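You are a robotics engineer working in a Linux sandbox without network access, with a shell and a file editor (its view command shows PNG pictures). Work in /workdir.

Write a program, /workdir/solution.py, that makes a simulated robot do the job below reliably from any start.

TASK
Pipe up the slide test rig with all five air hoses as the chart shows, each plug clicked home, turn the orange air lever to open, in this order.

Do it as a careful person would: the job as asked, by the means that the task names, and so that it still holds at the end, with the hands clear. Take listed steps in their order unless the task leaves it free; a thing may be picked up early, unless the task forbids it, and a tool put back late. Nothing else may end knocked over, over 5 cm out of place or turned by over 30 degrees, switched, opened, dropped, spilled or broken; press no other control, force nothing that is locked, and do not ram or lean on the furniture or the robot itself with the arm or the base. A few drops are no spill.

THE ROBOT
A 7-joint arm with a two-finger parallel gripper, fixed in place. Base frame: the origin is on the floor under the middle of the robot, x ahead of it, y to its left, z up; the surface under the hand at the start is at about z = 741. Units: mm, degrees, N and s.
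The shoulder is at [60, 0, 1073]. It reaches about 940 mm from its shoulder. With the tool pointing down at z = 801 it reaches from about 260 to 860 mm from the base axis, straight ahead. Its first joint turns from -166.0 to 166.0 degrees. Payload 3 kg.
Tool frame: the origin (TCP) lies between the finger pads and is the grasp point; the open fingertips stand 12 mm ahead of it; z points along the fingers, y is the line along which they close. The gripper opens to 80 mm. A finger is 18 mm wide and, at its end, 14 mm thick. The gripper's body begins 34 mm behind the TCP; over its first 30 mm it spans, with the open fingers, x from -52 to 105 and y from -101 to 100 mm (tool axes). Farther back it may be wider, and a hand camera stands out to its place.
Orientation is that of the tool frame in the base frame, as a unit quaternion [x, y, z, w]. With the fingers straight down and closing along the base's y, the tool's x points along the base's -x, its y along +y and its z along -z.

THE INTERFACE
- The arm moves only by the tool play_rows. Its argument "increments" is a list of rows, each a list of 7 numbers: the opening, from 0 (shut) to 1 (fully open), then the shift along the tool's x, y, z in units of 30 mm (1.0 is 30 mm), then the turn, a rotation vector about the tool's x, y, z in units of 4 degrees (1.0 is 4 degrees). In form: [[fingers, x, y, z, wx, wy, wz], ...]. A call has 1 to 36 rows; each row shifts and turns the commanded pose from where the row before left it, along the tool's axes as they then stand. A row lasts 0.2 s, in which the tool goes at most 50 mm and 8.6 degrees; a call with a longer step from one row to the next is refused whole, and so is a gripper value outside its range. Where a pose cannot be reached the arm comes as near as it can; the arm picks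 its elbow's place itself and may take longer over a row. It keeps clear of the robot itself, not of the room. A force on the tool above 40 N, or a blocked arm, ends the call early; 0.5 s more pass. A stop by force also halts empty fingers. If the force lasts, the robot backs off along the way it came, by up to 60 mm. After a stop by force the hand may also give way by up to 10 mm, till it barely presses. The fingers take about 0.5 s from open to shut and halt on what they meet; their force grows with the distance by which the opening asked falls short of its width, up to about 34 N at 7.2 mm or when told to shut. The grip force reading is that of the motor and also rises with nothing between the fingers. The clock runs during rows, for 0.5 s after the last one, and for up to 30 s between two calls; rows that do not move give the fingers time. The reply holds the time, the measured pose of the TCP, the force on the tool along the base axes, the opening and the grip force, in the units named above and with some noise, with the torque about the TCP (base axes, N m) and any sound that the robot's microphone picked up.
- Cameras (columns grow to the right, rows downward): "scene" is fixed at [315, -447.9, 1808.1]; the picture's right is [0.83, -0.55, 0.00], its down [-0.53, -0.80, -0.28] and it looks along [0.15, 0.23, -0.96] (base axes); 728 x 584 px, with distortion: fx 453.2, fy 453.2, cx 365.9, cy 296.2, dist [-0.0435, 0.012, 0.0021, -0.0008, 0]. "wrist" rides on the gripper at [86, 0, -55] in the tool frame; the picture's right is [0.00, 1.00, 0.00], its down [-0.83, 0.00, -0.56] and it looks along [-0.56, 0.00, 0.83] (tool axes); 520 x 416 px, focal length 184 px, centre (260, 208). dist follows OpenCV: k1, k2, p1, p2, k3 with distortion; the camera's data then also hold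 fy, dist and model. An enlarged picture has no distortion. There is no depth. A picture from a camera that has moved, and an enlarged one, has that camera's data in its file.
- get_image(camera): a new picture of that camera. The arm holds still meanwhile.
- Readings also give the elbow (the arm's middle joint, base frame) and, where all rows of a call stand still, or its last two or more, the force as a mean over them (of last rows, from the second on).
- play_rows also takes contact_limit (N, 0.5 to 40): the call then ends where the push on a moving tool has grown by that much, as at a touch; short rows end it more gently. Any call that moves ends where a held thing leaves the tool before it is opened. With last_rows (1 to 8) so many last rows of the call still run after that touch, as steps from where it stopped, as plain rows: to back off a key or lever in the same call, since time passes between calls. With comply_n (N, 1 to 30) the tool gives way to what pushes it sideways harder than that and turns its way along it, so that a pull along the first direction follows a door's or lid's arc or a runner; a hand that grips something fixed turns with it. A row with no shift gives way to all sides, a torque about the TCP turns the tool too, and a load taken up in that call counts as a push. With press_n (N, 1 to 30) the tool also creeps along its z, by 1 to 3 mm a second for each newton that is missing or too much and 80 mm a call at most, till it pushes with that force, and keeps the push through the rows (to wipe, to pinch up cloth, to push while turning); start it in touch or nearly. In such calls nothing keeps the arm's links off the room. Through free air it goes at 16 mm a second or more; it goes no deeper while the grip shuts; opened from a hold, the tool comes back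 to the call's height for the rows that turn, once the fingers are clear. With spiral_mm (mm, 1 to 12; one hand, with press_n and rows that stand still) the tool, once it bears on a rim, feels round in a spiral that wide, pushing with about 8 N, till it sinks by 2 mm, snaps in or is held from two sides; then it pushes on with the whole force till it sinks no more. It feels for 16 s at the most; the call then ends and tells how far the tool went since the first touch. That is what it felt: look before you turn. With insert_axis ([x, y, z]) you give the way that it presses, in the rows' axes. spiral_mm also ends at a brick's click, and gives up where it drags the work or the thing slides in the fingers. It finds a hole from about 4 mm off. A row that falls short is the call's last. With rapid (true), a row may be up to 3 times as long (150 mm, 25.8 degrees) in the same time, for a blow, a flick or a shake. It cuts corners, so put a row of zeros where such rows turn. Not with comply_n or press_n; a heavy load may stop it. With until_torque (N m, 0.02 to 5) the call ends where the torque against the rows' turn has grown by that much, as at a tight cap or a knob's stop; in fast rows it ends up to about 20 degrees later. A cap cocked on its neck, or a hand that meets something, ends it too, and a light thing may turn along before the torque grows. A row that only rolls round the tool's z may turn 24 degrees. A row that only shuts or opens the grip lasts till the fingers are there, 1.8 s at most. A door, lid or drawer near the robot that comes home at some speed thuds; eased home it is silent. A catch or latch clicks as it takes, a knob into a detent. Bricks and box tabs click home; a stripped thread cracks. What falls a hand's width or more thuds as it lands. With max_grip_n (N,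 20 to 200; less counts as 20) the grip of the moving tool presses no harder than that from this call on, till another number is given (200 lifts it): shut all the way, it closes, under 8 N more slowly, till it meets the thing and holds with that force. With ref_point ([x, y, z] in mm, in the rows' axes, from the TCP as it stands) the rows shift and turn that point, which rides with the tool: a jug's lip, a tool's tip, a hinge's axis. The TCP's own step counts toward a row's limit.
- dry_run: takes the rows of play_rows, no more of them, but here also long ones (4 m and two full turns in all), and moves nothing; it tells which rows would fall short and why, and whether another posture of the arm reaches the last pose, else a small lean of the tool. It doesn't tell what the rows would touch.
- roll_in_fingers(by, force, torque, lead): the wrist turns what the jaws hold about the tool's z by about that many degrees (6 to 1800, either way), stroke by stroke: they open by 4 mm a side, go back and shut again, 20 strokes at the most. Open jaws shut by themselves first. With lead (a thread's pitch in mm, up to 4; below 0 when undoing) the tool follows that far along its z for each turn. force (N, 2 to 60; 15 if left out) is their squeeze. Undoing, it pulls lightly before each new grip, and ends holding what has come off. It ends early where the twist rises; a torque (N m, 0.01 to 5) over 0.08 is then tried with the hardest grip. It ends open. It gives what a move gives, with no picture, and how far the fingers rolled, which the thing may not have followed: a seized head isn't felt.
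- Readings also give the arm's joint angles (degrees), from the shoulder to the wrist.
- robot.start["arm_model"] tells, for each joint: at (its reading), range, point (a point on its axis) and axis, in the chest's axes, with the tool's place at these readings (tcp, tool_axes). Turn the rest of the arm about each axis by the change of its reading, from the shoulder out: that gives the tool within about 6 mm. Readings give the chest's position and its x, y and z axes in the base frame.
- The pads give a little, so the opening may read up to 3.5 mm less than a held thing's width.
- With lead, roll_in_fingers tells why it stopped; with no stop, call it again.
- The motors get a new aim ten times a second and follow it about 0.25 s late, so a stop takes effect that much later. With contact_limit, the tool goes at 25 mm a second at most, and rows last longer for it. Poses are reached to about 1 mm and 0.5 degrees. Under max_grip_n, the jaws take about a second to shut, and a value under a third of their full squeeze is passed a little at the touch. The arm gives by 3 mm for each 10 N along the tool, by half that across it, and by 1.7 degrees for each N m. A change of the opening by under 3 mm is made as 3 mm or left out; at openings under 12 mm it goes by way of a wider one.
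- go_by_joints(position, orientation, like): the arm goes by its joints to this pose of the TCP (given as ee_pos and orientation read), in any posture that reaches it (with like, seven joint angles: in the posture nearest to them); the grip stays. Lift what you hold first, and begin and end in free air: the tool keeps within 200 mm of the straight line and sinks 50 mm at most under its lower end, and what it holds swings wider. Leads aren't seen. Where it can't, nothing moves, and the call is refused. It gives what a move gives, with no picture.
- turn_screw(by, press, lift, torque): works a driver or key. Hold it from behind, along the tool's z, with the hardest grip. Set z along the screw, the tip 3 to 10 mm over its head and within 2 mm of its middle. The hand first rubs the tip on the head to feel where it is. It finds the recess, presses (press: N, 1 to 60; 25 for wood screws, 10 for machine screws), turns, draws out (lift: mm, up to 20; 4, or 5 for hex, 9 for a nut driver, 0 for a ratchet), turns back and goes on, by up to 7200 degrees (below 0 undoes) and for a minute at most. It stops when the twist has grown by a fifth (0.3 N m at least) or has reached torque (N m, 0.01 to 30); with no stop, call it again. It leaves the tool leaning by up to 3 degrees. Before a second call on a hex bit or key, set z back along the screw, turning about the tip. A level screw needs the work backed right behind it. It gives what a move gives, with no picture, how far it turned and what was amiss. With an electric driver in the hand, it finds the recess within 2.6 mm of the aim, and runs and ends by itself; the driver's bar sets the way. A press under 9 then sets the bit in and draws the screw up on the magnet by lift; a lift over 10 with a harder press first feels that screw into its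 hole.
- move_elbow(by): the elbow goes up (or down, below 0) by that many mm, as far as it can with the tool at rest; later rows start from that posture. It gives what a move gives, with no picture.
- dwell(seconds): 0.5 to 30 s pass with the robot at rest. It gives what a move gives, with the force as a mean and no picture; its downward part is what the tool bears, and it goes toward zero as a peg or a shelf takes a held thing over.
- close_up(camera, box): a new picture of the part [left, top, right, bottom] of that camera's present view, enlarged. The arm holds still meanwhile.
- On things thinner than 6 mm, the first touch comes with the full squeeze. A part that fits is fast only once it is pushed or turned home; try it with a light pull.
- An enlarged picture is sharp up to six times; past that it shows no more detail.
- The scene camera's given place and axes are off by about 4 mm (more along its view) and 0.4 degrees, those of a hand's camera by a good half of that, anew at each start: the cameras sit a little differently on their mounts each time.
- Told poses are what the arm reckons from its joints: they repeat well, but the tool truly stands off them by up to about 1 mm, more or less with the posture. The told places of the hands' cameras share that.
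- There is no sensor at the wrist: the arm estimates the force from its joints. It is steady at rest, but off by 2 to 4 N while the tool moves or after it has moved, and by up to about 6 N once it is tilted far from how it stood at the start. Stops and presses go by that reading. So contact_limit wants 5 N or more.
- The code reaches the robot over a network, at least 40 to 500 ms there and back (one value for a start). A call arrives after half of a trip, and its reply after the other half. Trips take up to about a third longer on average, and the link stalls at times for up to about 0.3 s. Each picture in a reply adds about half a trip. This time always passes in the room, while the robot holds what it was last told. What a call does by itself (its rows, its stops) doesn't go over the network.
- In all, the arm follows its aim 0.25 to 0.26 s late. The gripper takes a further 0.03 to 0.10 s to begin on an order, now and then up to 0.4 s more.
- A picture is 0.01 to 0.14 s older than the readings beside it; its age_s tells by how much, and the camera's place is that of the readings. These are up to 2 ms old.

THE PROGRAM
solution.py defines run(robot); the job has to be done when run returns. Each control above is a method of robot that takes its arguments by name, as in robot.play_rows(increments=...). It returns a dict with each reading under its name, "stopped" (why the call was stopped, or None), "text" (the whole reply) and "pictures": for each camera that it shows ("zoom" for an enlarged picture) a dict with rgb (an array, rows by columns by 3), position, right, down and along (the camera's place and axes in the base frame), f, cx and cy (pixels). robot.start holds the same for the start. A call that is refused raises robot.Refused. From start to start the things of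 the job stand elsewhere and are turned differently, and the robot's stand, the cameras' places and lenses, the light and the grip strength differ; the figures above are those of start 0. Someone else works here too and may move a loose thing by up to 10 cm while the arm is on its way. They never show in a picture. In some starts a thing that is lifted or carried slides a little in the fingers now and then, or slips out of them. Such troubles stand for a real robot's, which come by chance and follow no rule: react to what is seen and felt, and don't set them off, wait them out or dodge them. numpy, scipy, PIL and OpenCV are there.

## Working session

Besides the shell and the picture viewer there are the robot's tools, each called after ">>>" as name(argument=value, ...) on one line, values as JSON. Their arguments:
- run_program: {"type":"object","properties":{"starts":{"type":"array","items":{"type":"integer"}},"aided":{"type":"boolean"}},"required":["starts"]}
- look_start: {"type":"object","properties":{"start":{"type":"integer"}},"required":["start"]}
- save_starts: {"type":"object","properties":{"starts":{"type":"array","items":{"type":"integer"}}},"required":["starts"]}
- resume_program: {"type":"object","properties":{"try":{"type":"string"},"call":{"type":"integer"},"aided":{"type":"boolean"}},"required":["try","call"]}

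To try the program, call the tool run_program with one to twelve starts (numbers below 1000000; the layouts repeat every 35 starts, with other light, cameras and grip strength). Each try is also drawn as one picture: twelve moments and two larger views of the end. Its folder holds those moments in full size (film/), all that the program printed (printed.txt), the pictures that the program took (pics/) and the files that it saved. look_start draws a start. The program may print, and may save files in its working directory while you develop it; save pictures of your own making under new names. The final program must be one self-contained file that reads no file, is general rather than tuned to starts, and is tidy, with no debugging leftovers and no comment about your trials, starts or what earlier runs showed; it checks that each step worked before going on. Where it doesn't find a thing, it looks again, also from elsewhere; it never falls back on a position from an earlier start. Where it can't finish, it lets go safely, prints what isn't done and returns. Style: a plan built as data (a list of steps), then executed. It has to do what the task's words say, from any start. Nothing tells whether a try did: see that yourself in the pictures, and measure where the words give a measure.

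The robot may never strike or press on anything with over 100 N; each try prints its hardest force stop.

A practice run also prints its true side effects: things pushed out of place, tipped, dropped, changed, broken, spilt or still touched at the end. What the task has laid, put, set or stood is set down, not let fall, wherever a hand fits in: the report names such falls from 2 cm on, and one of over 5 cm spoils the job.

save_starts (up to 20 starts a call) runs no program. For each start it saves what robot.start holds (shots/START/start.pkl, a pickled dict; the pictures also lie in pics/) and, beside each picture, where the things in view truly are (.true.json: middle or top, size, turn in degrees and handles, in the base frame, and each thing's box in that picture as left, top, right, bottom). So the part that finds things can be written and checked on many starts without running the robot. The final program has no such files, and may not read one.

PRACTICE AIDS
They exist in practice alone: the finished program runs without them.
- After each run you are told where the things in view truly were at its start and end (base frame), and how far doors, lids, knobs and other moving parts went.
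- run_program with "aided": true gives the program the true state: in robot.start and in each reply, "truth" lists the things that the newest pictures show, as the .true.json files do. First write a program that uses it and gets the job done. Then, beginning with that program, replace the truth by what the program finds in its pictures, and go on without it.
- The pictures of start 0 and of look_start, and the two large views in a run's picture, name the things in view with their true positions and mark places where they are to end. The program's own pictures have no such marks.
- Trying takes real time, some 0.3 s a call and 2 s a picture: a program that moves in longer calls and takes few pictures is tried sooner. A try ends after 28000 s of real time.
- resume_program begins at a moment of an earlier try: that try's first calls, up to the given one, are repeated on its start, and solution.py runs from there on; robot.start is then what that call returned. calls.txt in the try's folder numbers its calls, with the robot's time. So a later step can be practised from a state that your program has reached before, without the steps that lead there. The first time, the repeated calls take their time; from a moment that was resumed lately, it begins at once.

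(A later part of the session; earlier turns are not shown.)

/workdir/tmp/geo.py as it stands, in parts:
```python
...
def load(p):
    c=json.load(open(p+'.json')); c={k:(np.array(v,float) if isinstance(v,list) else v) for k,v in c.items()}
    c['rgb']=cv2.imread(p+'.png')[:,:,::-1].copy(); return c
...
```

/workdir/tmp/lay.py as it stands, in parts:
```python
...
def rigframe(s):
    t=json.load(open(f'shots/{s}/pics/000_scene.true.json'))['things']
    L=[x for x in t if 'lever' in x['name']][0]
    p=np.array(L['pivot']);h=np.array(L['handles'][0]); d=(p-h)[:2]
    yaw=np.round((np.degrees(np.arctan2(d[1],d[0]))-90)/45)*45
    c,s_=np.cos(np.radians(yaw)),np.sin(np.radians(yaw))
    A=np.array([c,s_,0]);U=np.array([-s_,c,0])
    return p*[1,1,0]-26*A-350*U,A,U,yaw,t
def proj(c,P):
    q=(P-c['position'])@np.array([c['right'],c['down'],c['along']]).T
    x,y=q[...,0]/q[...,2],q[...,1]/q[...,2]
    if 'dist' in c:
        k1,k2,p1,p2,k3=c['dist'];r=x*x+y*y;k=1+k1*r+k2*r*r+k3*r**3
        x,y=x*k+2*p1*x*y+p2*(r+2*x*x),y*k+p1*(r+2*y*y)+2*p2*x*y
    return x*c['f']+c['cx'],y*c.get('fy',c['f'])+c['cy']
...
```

View /workdir/start0/pics/000_scene.png

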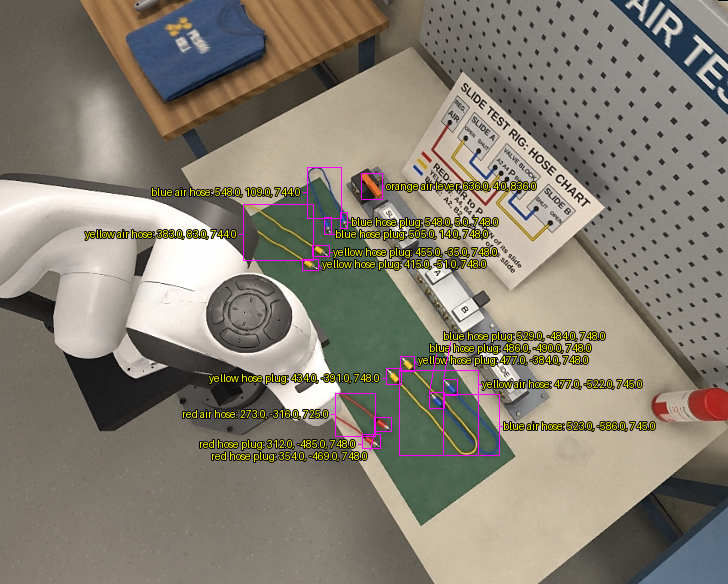

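```bash
cd /workdir; python3 tmp/lay.py
```

```text
0 0.0 base at a,u -610 310 [('r', -298, -175, -65), ('r', -256, -159, -69), ('y', -195, 259, -67), ('y', -155, 275, -67), ('b', -105, 324, -103), ('b', -62, 315, -103), ('y', -176, -81, 99), ('y', -133, -74, 99), ('b', -124, -180, 98), ('b', -81, -174, 98)]
1 0.0 base at a,u -610 260 [('r', -259, -158, -89), ('r', -215, -156, -89), ('y', -178, 89, -80), ('y', -162, 91, -72), ('b', -109, 308, -71), ('b', -68, 322, -71), ('y', -197, -73, 103), ('y', -156, -63, 100), ('b', -76, -127, 73), ('b', -33, -139, 67)]
2 45.0 base at a,u -759 159 [('r', -271, -166, -119), ('r', -232, -188, -119), ('y', -140, 43, -58), ('y', -103, 66, -58), ('b', -111, 197, -72), ('b', -70, 211, -72), ('y', -123, -20, 59), ('y', -87, -43, 59), ('b', -122, -140, 102), ('b', -79, -131, 102)]
3 45.0 base at a,u -659 160 [('r', -282, -3, -122), ('r', -245, -27, -122), ('y', -163, 136, -69), ('y', -123, 152, -69), ('b', -88, 308, -88), ('b', -45, 311, -87), ('y', -176, -2, 77), ('y', -133, -12, 77), ('b', -99, -164, 57), ('b', -63, -187, 57)]
4 45.0 base at a,u -709 209 [('r', -234, 4, -95), ('r', -191, 0, -95), ('y', -229, 226, -89), ('y', -186, 227, -89), ('b', -96, 117, -69), ('b', -56, 133, -69), ('y', -97, 45, 81), ('y', -54, 38, 81), ('b', -128, -123, 80), ('b', -85, -130, 80)]
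5 45.0 base at a,u -710 260 [('r', -280, -11, -99), ('r', -236, -16, -100), ('y', -147, 120, -81), ('y', -106, 127, -81), ('b', -105, 300, -82), ('b', -62, 306, -82), ('y', -157, -92, 105), ('y', -115, -81, 105), ('b', -103, -169, 64), ('b', -63, -188, 64)]
6 0.0 base at a,u -610 210 [('r', -286, -21, -69), ('r', -245, -5, -69), ('y', -169, 97, -59), ('y', -131, 120, -59), ('b', -136, 214, -82), ('b', -92, 220, -82), ('y', -154, -33, 88), ('y', -110, -34, 88), ('b', -100, -161, 86), ('b', -56, -164, 86)]
7 45.0 base at a,u -710 110 [('r', -278, -50, -74), ('r', -237, -38, -75), ('y', -214, 164, -100), ('y', -171, 156, -100), ('b', -107, 255, -78), ('b', -70, 277, -67), ('y', -179, -19, 92), ('y', -135, -18, 92), ('b', -114, -91, 111), ('b', -73, -74, 111)]
8 45.0 base at a,u -760 209 [('r', -273, -187, -75), ('r', -231, -176, -75), ('y', -92, 65, -102), ('y', -49, 56, -102), ('b', -90, 322, -88), ('b', -47, 324, -88), ('y', -169, -38, 75), ('y', -128, -50, 75), ('b', -86, -49, 74), ('b', -44, -62, 74)]
9 -45.0 base at a,u -609 159 [('r', -287, -165, -92), ('r', -243, -166, -92), ('y', -123, 147, -92), ('y', -79, 145, -92), ('b', -127, 254, -52), ('b', -93, 281, -52), ('y', -117, 18, 101), ('y', -73, 26, 101), ('b', -167, -45, 86), ('b', -123, -48, 86)]
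10 0.0 base at a,u -610 210 [('r', -220, -138, -74), ('r', -177, -126, -74), ('y', -160, 41, -69), ('y', -119, 57, -69), ('b', -94, 211, -128), ('b', -60, 184, -128), ('y', -135, -34, 97), ('y', -92, -29, 97), ('b', -85, -115, 123), ('b', -49, -92, 123)]
11 45.0 base at a,u -710 159 [('r', -295, -33, -108), ('r', -253, -46, -108), ('y', -220, 190, -94), ('y', -176, 188, -94), ('b', -114, 148, -82), ('b', -70, 155, -82), ('y', -101, 9, 129), ('y', -67, 37, 129), ('b', -136, -55, 90), ('b', -92, -56, 90)]
12 45.0 base at a,u -659 209 [('r', -270, -198, -55), ('r', -232, -174, -56), ('y', -220, 148, -88), ('y', -177, 149, -88), ('b', -118, 197, -107), ('b', -77, 184, -107), ('y', -100, -15, 120), ('y', -63, 6, 120), ('b', -122, -136, 84), ('b', -79, -141, 84)]
13 45.0 base at a,u -710 110 [('r', -295, -155, -80), ('r', -253, -148, -80), ('y', -92, 113, -111), ('y', -51, 96, -111), ('b', -109, 176, -89), ('b', -65, 176, -90), ('y', -186, -52, 98), ('y', -142, -46, 97), ('b', -99, -191, 86), ('b', -57, -198, 79)]
14 45.0 base at a,u -659 259 [('r', -302, -22, -128), ('r', -268, -50, -128), ('y', -133, 57, -80), ('y', -89, 65, -80), ('b', -94, 295, -53), ('b', -60, 321, -53), ('y', -210, 8, 86), ('y', -167, 4, 86), ('b', -215, -120, 83), ('b', -172, -125, 83)]
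15 45.0 base at a,u -659 209 [('r', -267, -144, -100), ('r', -224, -152, -100), ('y', -118, 120, -119), ('y', -80, 98, -119), ('b', -101, 237, -95), ('b', -58, 234, -95), ('y', -162, -38, 58), ('y', -125, -61, 58), ('b', -109, -128, 94), ('b', -65, -125, 94)]
16 45.0 base at a,u -659 259 [('r', -230, -12, -77), ('r', -187, -2, -77), ('y', -134, 28, -112), ('y', -93, 11, -112), ('b', -153, 135, -61), ('b', -114, 155, -61), ('y', -150, -45, 84), ('y', -106, -49, 84), ('b', -101, -176, 75), ('b', -59, -188, 75)]
17 45.0 base at a,u -759 110 [('r', -304, -148, -117), ('r', -264, -168, -117), ('y', -111, 132, -67), ('y', -70, 149, -67), ('b', -92, 251, -61), ('b', -53, 272, -61), ('y', -189, -31, 101), ('y', -146, -23, 101), ('b', -83, -49, 91), ('b', -40, -48, 91)]
18 45.0 base at a,u -659 160 [('r', -195, 9, -96), ('r', -151, 5, -96), ('y', -183, 112, -106), ('y', -140, 99, -106), ('b', -108, 277, -64), ('b', -56, 296, -61), ('y', -99, -1, 56), ('y', -62, -25, 56), ('b', -104, -191, 118), ('b', -65, -171, 118)]
19 0.0 base at a,u -610 210 [('r', -185, 9, -92), ('r', -141, 8, -92), ('y', -219, 133, -74), ('y', -177, 145, -74), ('b', -82, 206, -124), ('b', -45, 181, -124), ('y', -100, -53, 91), ('y', -56, -52, 91), ('b', -178, -128, 90), ('b', -134, -128, 90)]
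20 45.0 base at a,u -710 260 [('r', -238, -3, -85), ('r', -193, 0, -85), ('y', -114, 38, -96), ('y', -70, 33, -96), ('b', -82, 258, -123), ('b', -45, 234, -123), ('y', -200, -86, 97), ('y', -156, -81, 97), ('b', -116, -154, 105), ('b', -73, -142, 105)]
21 -45.0 base at a,u -609 159 [('r', -279, -106, -83), ('r', -235, -101, -83), ('y', -144, 56, -97), ('y', -101, 51, -97), ('b', -131, 181, -106), ('b', -88, 168, -106), ('y', -167, -69, 103), ('y', -124, -59, 103), ('b', -86, -193, 77), ('b', -43, -202, 77)]
22 45.0 base at a,u -659 109 [('r', -188, 11, -82), ('r', -144, 16, -82), ('y', -104, 69, -79), ('y', -60, 79, -79), ('b', -99, 260, -85), ('b', -54, 263, -86), ('y', -167, -94, 116), ('y', -128, -75, 116), ('b', -116, -182, 109), ('b', -74, -167, 109)]
23 45.0 base at a,u -710 159 [('r', -284, -48, -102), ('r', -241, -57, -102), ('y', -145, 74, -88), ('y', -101, 76, -88), ('b', -84, 301, -105), ('b', -41, 291, -105), ('y', -157, -17, 127), ('y', -122, 9, 127), ('b', -116, -123, 74), ('b', -73, -135, 74)]
24 45.0 base at a,u -659 209 [('r', -302, -123, -113), ('r', -261, -140, -113), ('y', -121, 36, -90), ('y', -77, 36, -90), ('b', -99, 188, -117), ('b', -60, 167, -117), ('y', -208, 26, 70), ('y', -168, 11, 70), ('b', -85, -37, 95), ('b', -41, -33, 95)]
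25 45.0 base at a,u -759 159 [('r', -302, -118, -95), ('r', -257, -121, -95), ('y', -147, 134, -113), ('y', -107, 117, -113), ('b', -118, 280, -114), ('b', -56, 288, -129), ('y', -206, -72, 119), ('y', -168, -50, 120), ('b', -123, -50, 106), ('b', -80, -39, 106)]
26 45.0 base at a,u -760 209 [('r', -302, -142, -50), ('r', -266, -118, -46), ('y', -161, 155, -115), ('y', -123, 137, -117), ('b', -105, 204, -90), ('b', -59, 213, -92), ('y', -142, 43, 84), ('y', -99, 39, 84), ('b', -98, -128, 118), ('b', -59, -107, 118)]
27 45.0 base at a,u -710 110 [('r', -273, -74, -85), ('r', -229, -70, -85), ('y', -188, 67, -81), ('y', -145, 74, -81), ('b', -126, 253, -107), ('b', -84, 241, -107), ('y', -169, -15, 97), ('y', -126, -14, 98), ('b', -149, -95, 109), ('b', -80, -79, 98)]
28 45.0 base at a,u -760 209 [('r', -280, -58, -74), ('r', -239, -46, -74), ('y', -159, 107, -91), ('y', -116, 107, -91), ('b', -114, 263, -99), ('b', -70, 256, -99), ('y', -181, 38, 69), ('y', -140, 22, 69), ('b', -88, -60, 75), ('b', -46, -71, 75)]
29 45.0 base at a,u -759 159 [('r', -302, -36, -88), ('r', -257, -35, -88), ('y', -166, 143, -89), ('y', -122, 144, -89), ('b', -121, 281, -106), ('b', -80, 269, -106), ('y', -169, 33, 63), ('y', -129, 13, 63), ('b', -89, -128, 71), ('b', -48, -141, 71)]
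30 45.0 base at a,u -659 209 [('r', -310, -163, -82), ('r', -265, -157, -82), ('y', -181, 161, -107), ('y', -141, 148, -108), ('b', -102, 251, -89), ('b', -58, 248, -91), ('y', -89, 4, 110), ('y', -48, 19, 110), ('b', -114, -169, 113), ('b', -74, -152, 113)]
31 45.0 base at a,u -760 209 [('r', -271, -16, -88), ('r', -227, -15, -88), ('y', -211, 204, -129), ('y', -177, 176, -129), ('b', -140, 92, -113), ('b', -99, 75, -113), ('y', -101, -16, 67), ('y', -63, -38, 61), ('b', -219, -101, 89), ('b', -198, -112, 108)]
32 45.0 base at a,u -710 260 [('r', -290, -112, -120), ('r', -252, -135, -120), ('y', -145, 38, -98), ('y', -100, 32, -98), ('b', -123, 255, -112), ('b', -83, 238, -112), ('y', -160, -41, 61), ('y', -122, -62, 61), ('b', -120, -175, 78), ('b', -77, -184, 78)]
33 45.0 base at a,u -659 209 [('r', -237, 0, -78), ('r', -194, 7, -78), ('y', -204, 252, -90), ('y', -160, 252, -90), ('b', -117, 130, -114), ('b', -77, 110, -114), ('y', -116, -27, 112), ('y', -75, -10, 112), ('b', -130, -123, 98), ('b', -86, -117, 98)]
34 45.0 base at a,u -710 260 [('r', -286, -71, -80), ('r', -243, -63, -80), ('y', -147, 31, -75), ('y', -105, 43, -75), ('b', -84, 193, -77), ('b', -41, 203, -78), ('y', -121, -45, 114), ('y', -81, -27, 114), ('b', -129, -135, 109), ('b', -88, -120, 109)]
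```

View /workdir/tmp/m.png

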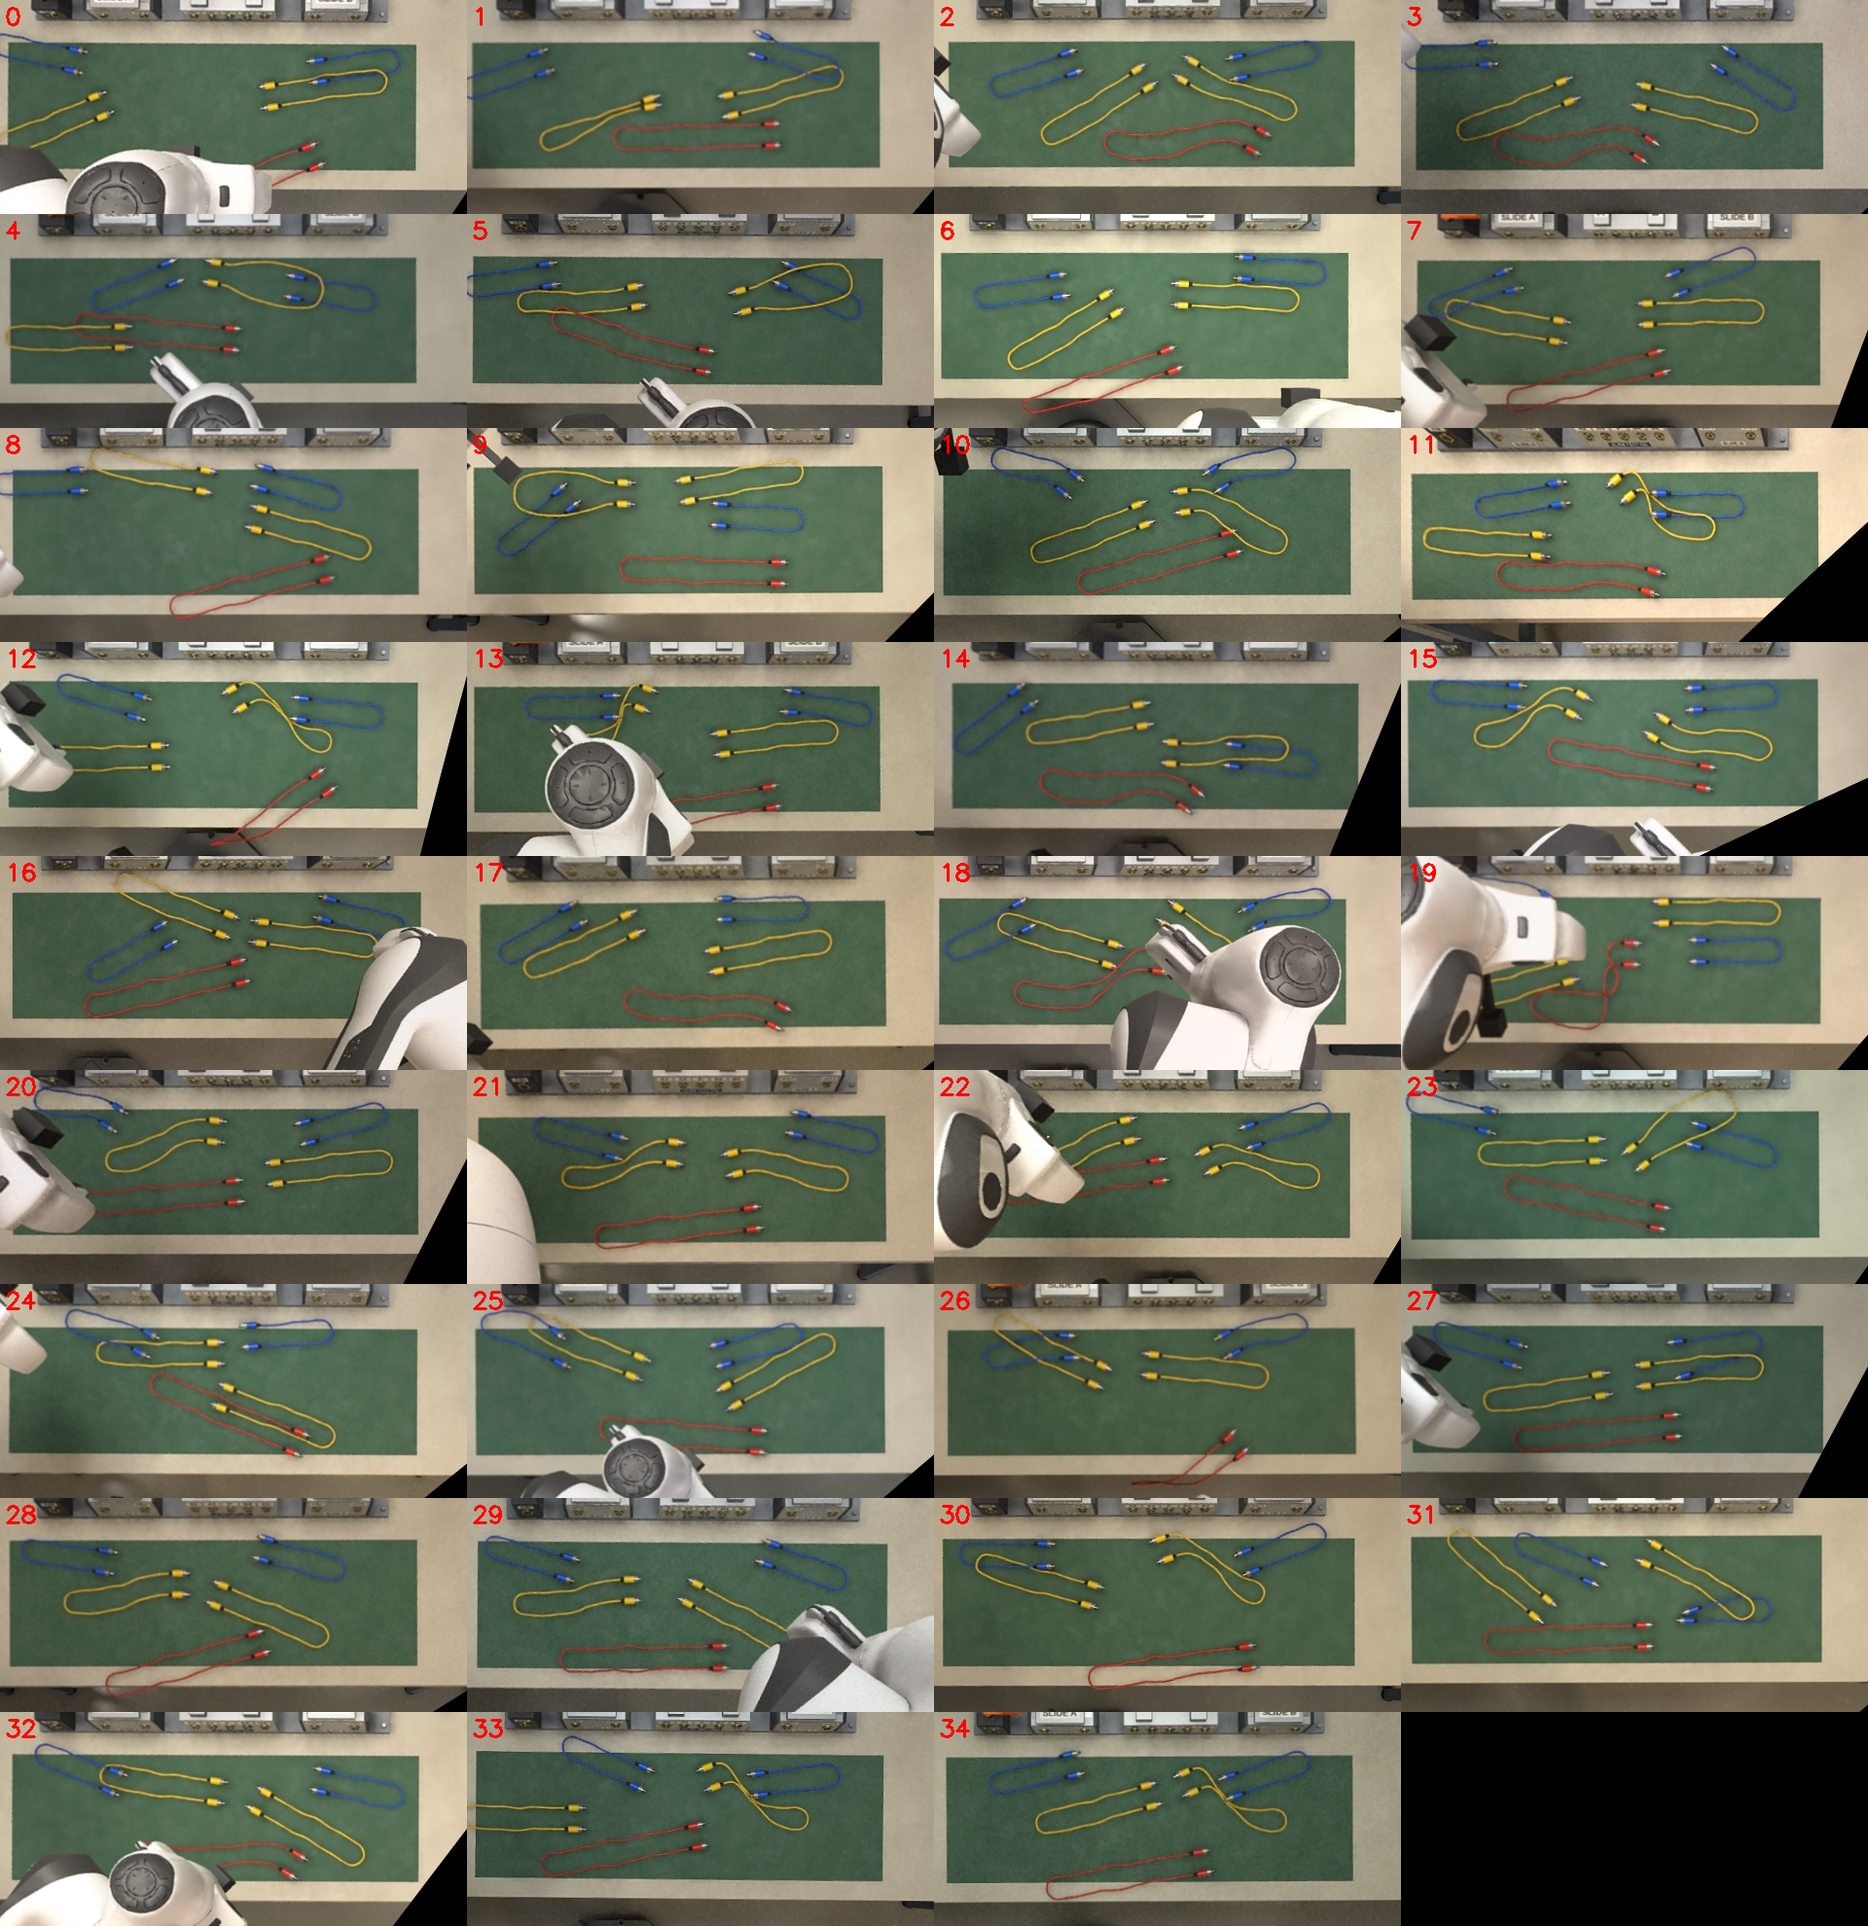

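```bash
cd /workdir; cat tmp/mont.py; python3 - <<'E'
import pickle,numpy as np,cv2
for s in (6,4,11):
    d=pickle.load(open(f'runs/010_start{s}/data.pkl','rb'))
    print(s,[x['tag'] for x in d])
d=pickle.load(open('runs/010_start11/data.pkl','rb'))
print({k:(v if k!='rgb' else v.shape) for k,v in d[0]['pic'].items()})
ims=[x['pic']['rgb'] for x in d][:16]
while len(ims)%4: ims.append(ims[0]*0)
cv2.imwrite('tmp/m.png',np.vstack([np.hstack(ims[4*k:4*k+4]) for k in range(len(ims)//4)])[:,:,::-1])
E
```

```text
import sys,cv2,numpy as np
# usage: mont.py out cols scale files...
out,cols,sc=sys.argv[1],int(sys.argv[2]),float(sys.argv[3])
ims=[]
for f in sys.argv[4:]:
    im=cv2.imread(f); im=cv2.resize(im,None,fx=sc,fy=sc,interpolation=cv2.INTER_CUBIC if sc>1 else cv2.INTER_AREA)
    cv2.putText(im,f.split('/')[-1][:24],(4,14),0,0.5,(0,255,255),1); ims.append(im)
H=max(i.shape[0] for i in ims); W=max(i.shape[1] for i in ims)
rows=(len(ims)+cols-1)//cols
o=np.zeros((rows*H,cols*W,3),np.uint8)
for k,i in enumerate(ims): o[k//cols*H:k//cols*H+i.shape[0],k%cols*W:k%cols*W+i.shape[1]]=i
cv2.imwrite(out,o)
6 ['survey', 'survey', 'port', 'port', 'port', 'port', 'port', 'pre blue', 'hand blue', 'front blue', 'pre yellow', 'hand yellow', 'front yellow', 'pre red', 'hand red', 'front red', 'survey', 'survey', 'handside', 'rigtop', 'rigtop', 'rigtop', 'rigtop', 'rigtop', 'rigtop']
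4 ['survey', 'survey', 'port', 'port', 'port', 'port', 'port', 'pre blue', 'hand blue', 'front blue', 'pre yellow', 'hand yellow', 'front yellow', 'pre red', 'hand red', 'front red', 'survey', 'survey']
11 ['survey', 'survey', 'port', 'port', 'port', 'port', 'port', 'pre blue', 'hand blue', 'front blue', 'pre yellow', 'hand yellow', 'front yellow', 'survey', 'survey']
{'position': array([ 416.3,  258.5, 1140.1]), 'right': array([-0.708 ,  0.7062,  0.0025]), 'down': array([0.654 , 0.6544, 0.3795]), 'along': array([ 0.2664,  0.2702, -0.9252]), 'f': 382.7, 'cx': 499.2, 'cy': 411.8, 'age_s': 0.031, 'rgb': (416, 520, 3)}
```

View /workdir/tmp/m.png

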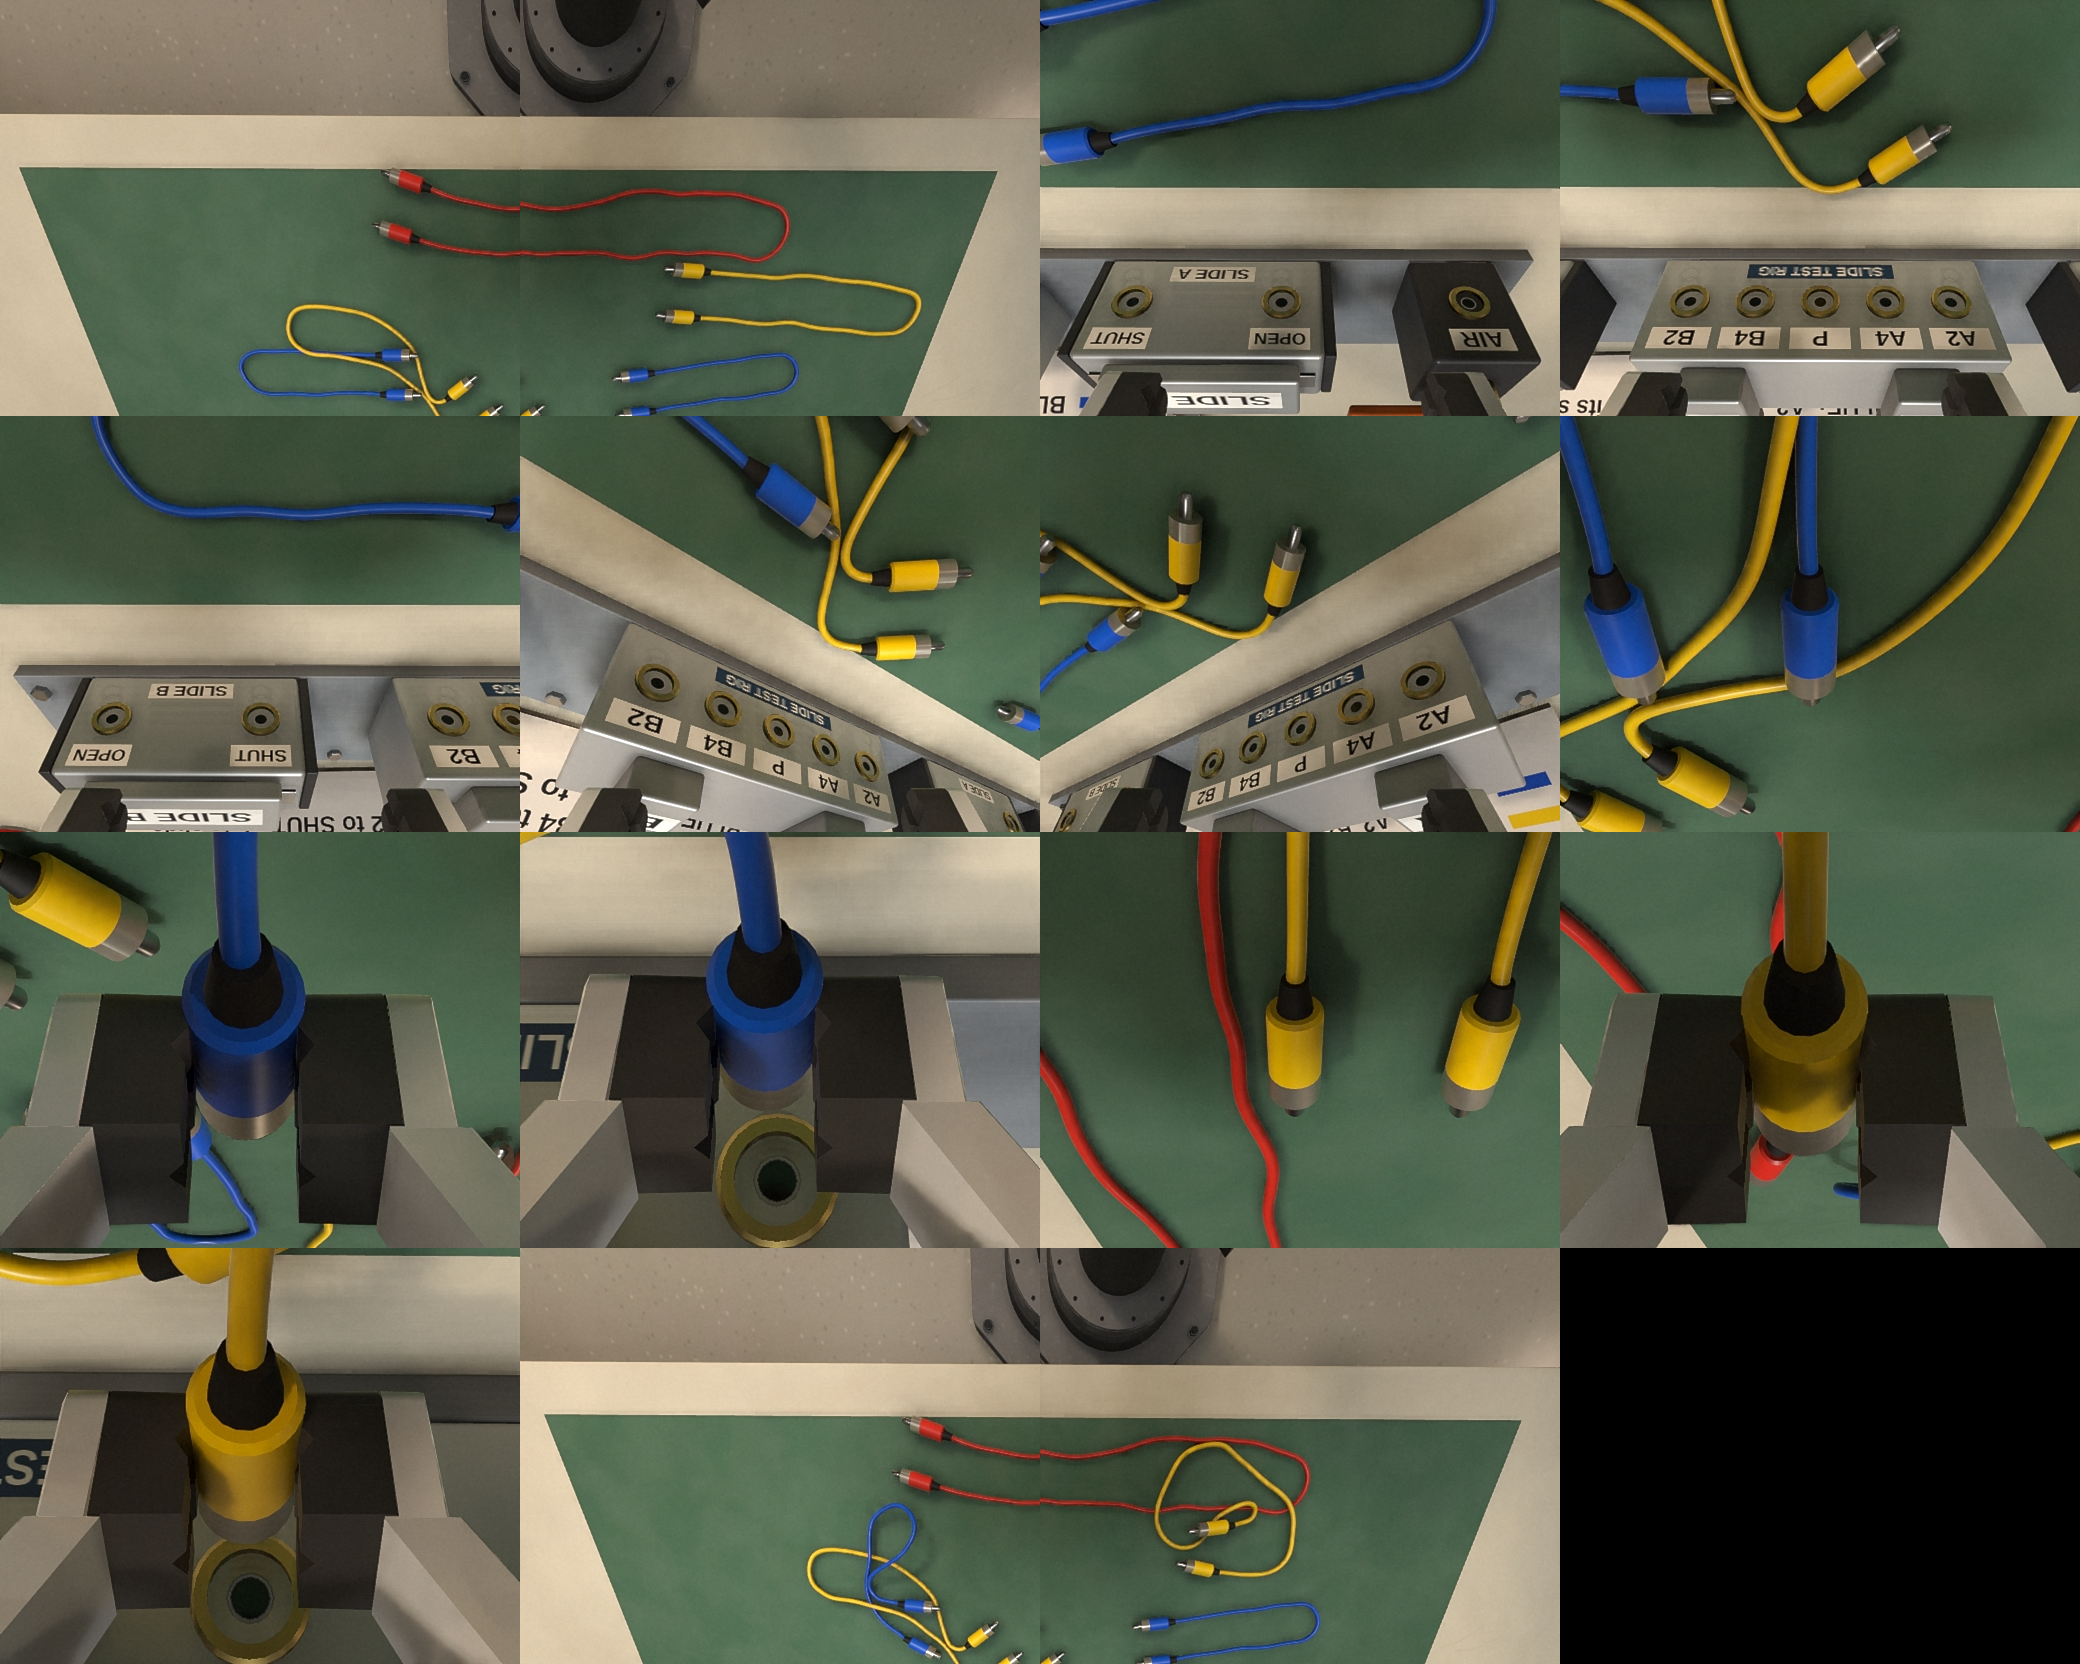

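```bash
cd /workdir; cat > tmp/t1.py <<'E'
import pickle,numpy as np,cv2,sys
sys.path.insert(0,'tmp')
from lay import *
rows=[]
for s in (6,4,11):
    O,A,U,yaw,t=rigframe(s)
    d=pickle.load(open(f'runs/010_start{s}/data.pkl','rb'))
    row=[]
    for k,us in ((2,(350,250)),(3,(0,70)),(5,(0,)),(9,(None,)),(15,(None,))):
        if k>=len(d): row.append(row[0]*0); continue
        c={a:(np.array(b) if a!='rgb' else b) for a,b in d[k]['pic'].items()}
        for u in us:
            if u is None: u=(np.array(d[k]['pos'])-O)@U
            uu,zz=np.meshgrid(np.arange(16,-16,-.125),np.arange(16,-16,-.125))
            P=O+(-2)*A+(u+uu[...,None])*U+(782+zz[...,None])*[0,0,1]
            x,y=proj(c,P)
            row.append(cv2.remap(c['rgb'],x.astype('f4'),y.astype('f4'),cv2.INTER_CUBIC))
    rows.append(np.hstack(row))
cv2.imwrite('tmp/m.png',np.clip(np.vstack(rows)[:,:,::-1]*1.5,0,255))
E
python3 tmp/t1.py; python3 -c "
import pickle
d=pickle.load(open('shots/6/start.pkl','rb'))
for k,v in d.items():
    if k!='pictures': print(k,v)
for k,v in d['pictures'].items(): print(k,{a:b for a,b in v.items() if a!='rgb'})
"; tail -30 runs/012_start6/calls.txt | cut -c1-200
```

```text
stopped None
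text time: 0.0
ee_pos: [258.0, -319.4, 1174.7]
orientation: [0.0, 1.0, 0.002, 0.001]
contact_force: [0.0, 0.0, 0.0]
moment: [0.0, 0.0, 0.0]
grip_width: 80.0
grip_force: 0.0
joint angles: [-24.0, -38.0, -26.5, 135.0, -16.0, 80.5, -42.7]
elbow: [-80.0, 22.1, 1366.7]
chest position: [0.1, 0.2, 1072.9]
chest axes: [[1.0, 0.0004, 0.0], [-0.0004, 1.0, 0.0], [0.0, 0.0, 1.0]]
time 0.0
ee_pos [258.0, -319.4, 1174.7]
orientation [0.0, 1.0, 0.002, 0.001]
contact_force [0.0, 0.0, 0.0]
moment [0.0, 0.0, 0.0]
grip_width 80.0
grip_force 0.0
joint angles [-24.0, -38.0, -26.5, 135.0, -16.0, 80.5, -42.7]
elbow [-80.0, 22.1, 1366.7]
chest position [0.1, 0.2, 1072.9]
chest axes [[1.0, 0.0004, 0.0], [-0.0004, 1.0, 0.0], [0.0, 0.0, 1.0]]
arm_model {'at': [-24.02, -38.03, -26.45, 134.95, -15.97, 80.47, -42.66], 'range': [[-164.0, 164.0], [-99.0, 99.0], [-164.0, 164.0], [6.0, 174.0], [-164.0, 164.0], [-33.0, 179.0], [-209.0, 119.0]], 'point': [[60.0, 0.0, 0.0], [60.0, 0.0, 0.0], [-117.8, 79.2, 248.9], [-79.6, 22.0, 294.4], [193.0, -260.4, 308.7], [193.0, -260.4, 308.7], [257.8, -319.8, 201.7]], 'axis': [[0.0, 0.0, 1.0], [0.407, 0.9134, 0.0], [-0.5627, 0.2507, 0.7877], [0.6849, 0.675, 0.2744], [0.7251, -0.6683, -0.1662], [0.6781, 0.735, 0.0032], [0.0018, 0.0028, -1.0]], 'slides': [False, False, False, False, False, False, False], 'tcp': [258.0, -319.5, 101.7], 'tool_axes': [[-1.0, 0.0005, -0.0018], [0.0005, 1.0, 0.0028], [0.0018, 0.0028, -1.0]]}
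scene {'position': array([ 342. , -110.1, 1832.3]), 'right': array([-0.0216, -0.9998,  0.    ]), 'down': array([-0.9902,  0.0214, -0.1381]), 'along': array([ 0.138 , -0.003 , -0.9904]), 'f': 621.1, 'cx': 365.9, 'cy': 296.2, 'fy': 621.1, 'dist': array([-0.0435,  0.012 ,  0.0021, -0.0008,  0.    ]), 'model': 'radial', 'age_s': 0.091}
wrist {'position': array([ 172.1, -319.6, 1228.8]), 'right': array([0.0018, 1.    , 0.0028]), 'down': array([ 0.8255, -0.0031,  0.5643]), 'along': array([ 0.5643,  0.0012, -0.8255]), 'f': 184.0, 'cx': 260.0, 'cy': 208.0, 'age_s': 0.027}
55 83.6 s get_image
56 84.1 s close_up
57 86.2 s play_rows
58 89.6 s play_rows
59 90.8 s play_rows
60 92.0 s play_rows
61 93.3 s play_rows
62 94.7 s play_rows
63 98.8 s play_rows
64 99.2 s get_image
65 99.7 s get_image
66 103.7 s play_rows
67 104.1 s get_image
68 104.6 s get_image
69 106.8 s play_rows
70 107.2 s get_image
71 107.7 s get_image
72 112.3 s play_rows
73 112.7 s get_image
74 113.3 s get_image
75 116.4 s play_rows
76 117.7 s play_rows
77 121.3 s play_rows
78 122.4 s play_rows
79 123.9 s play_rows
80 125.5 s play_rows
81 127.5 s play_rows
82 127.9 s get_image
83 128.3 s get_image
84 128.9 s close_up[ WARN:0@0.829] global loadsave.cpp:1063 imwrite_ Unsupported depth image for selected encoder is fallbacked to CV_8U.
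```

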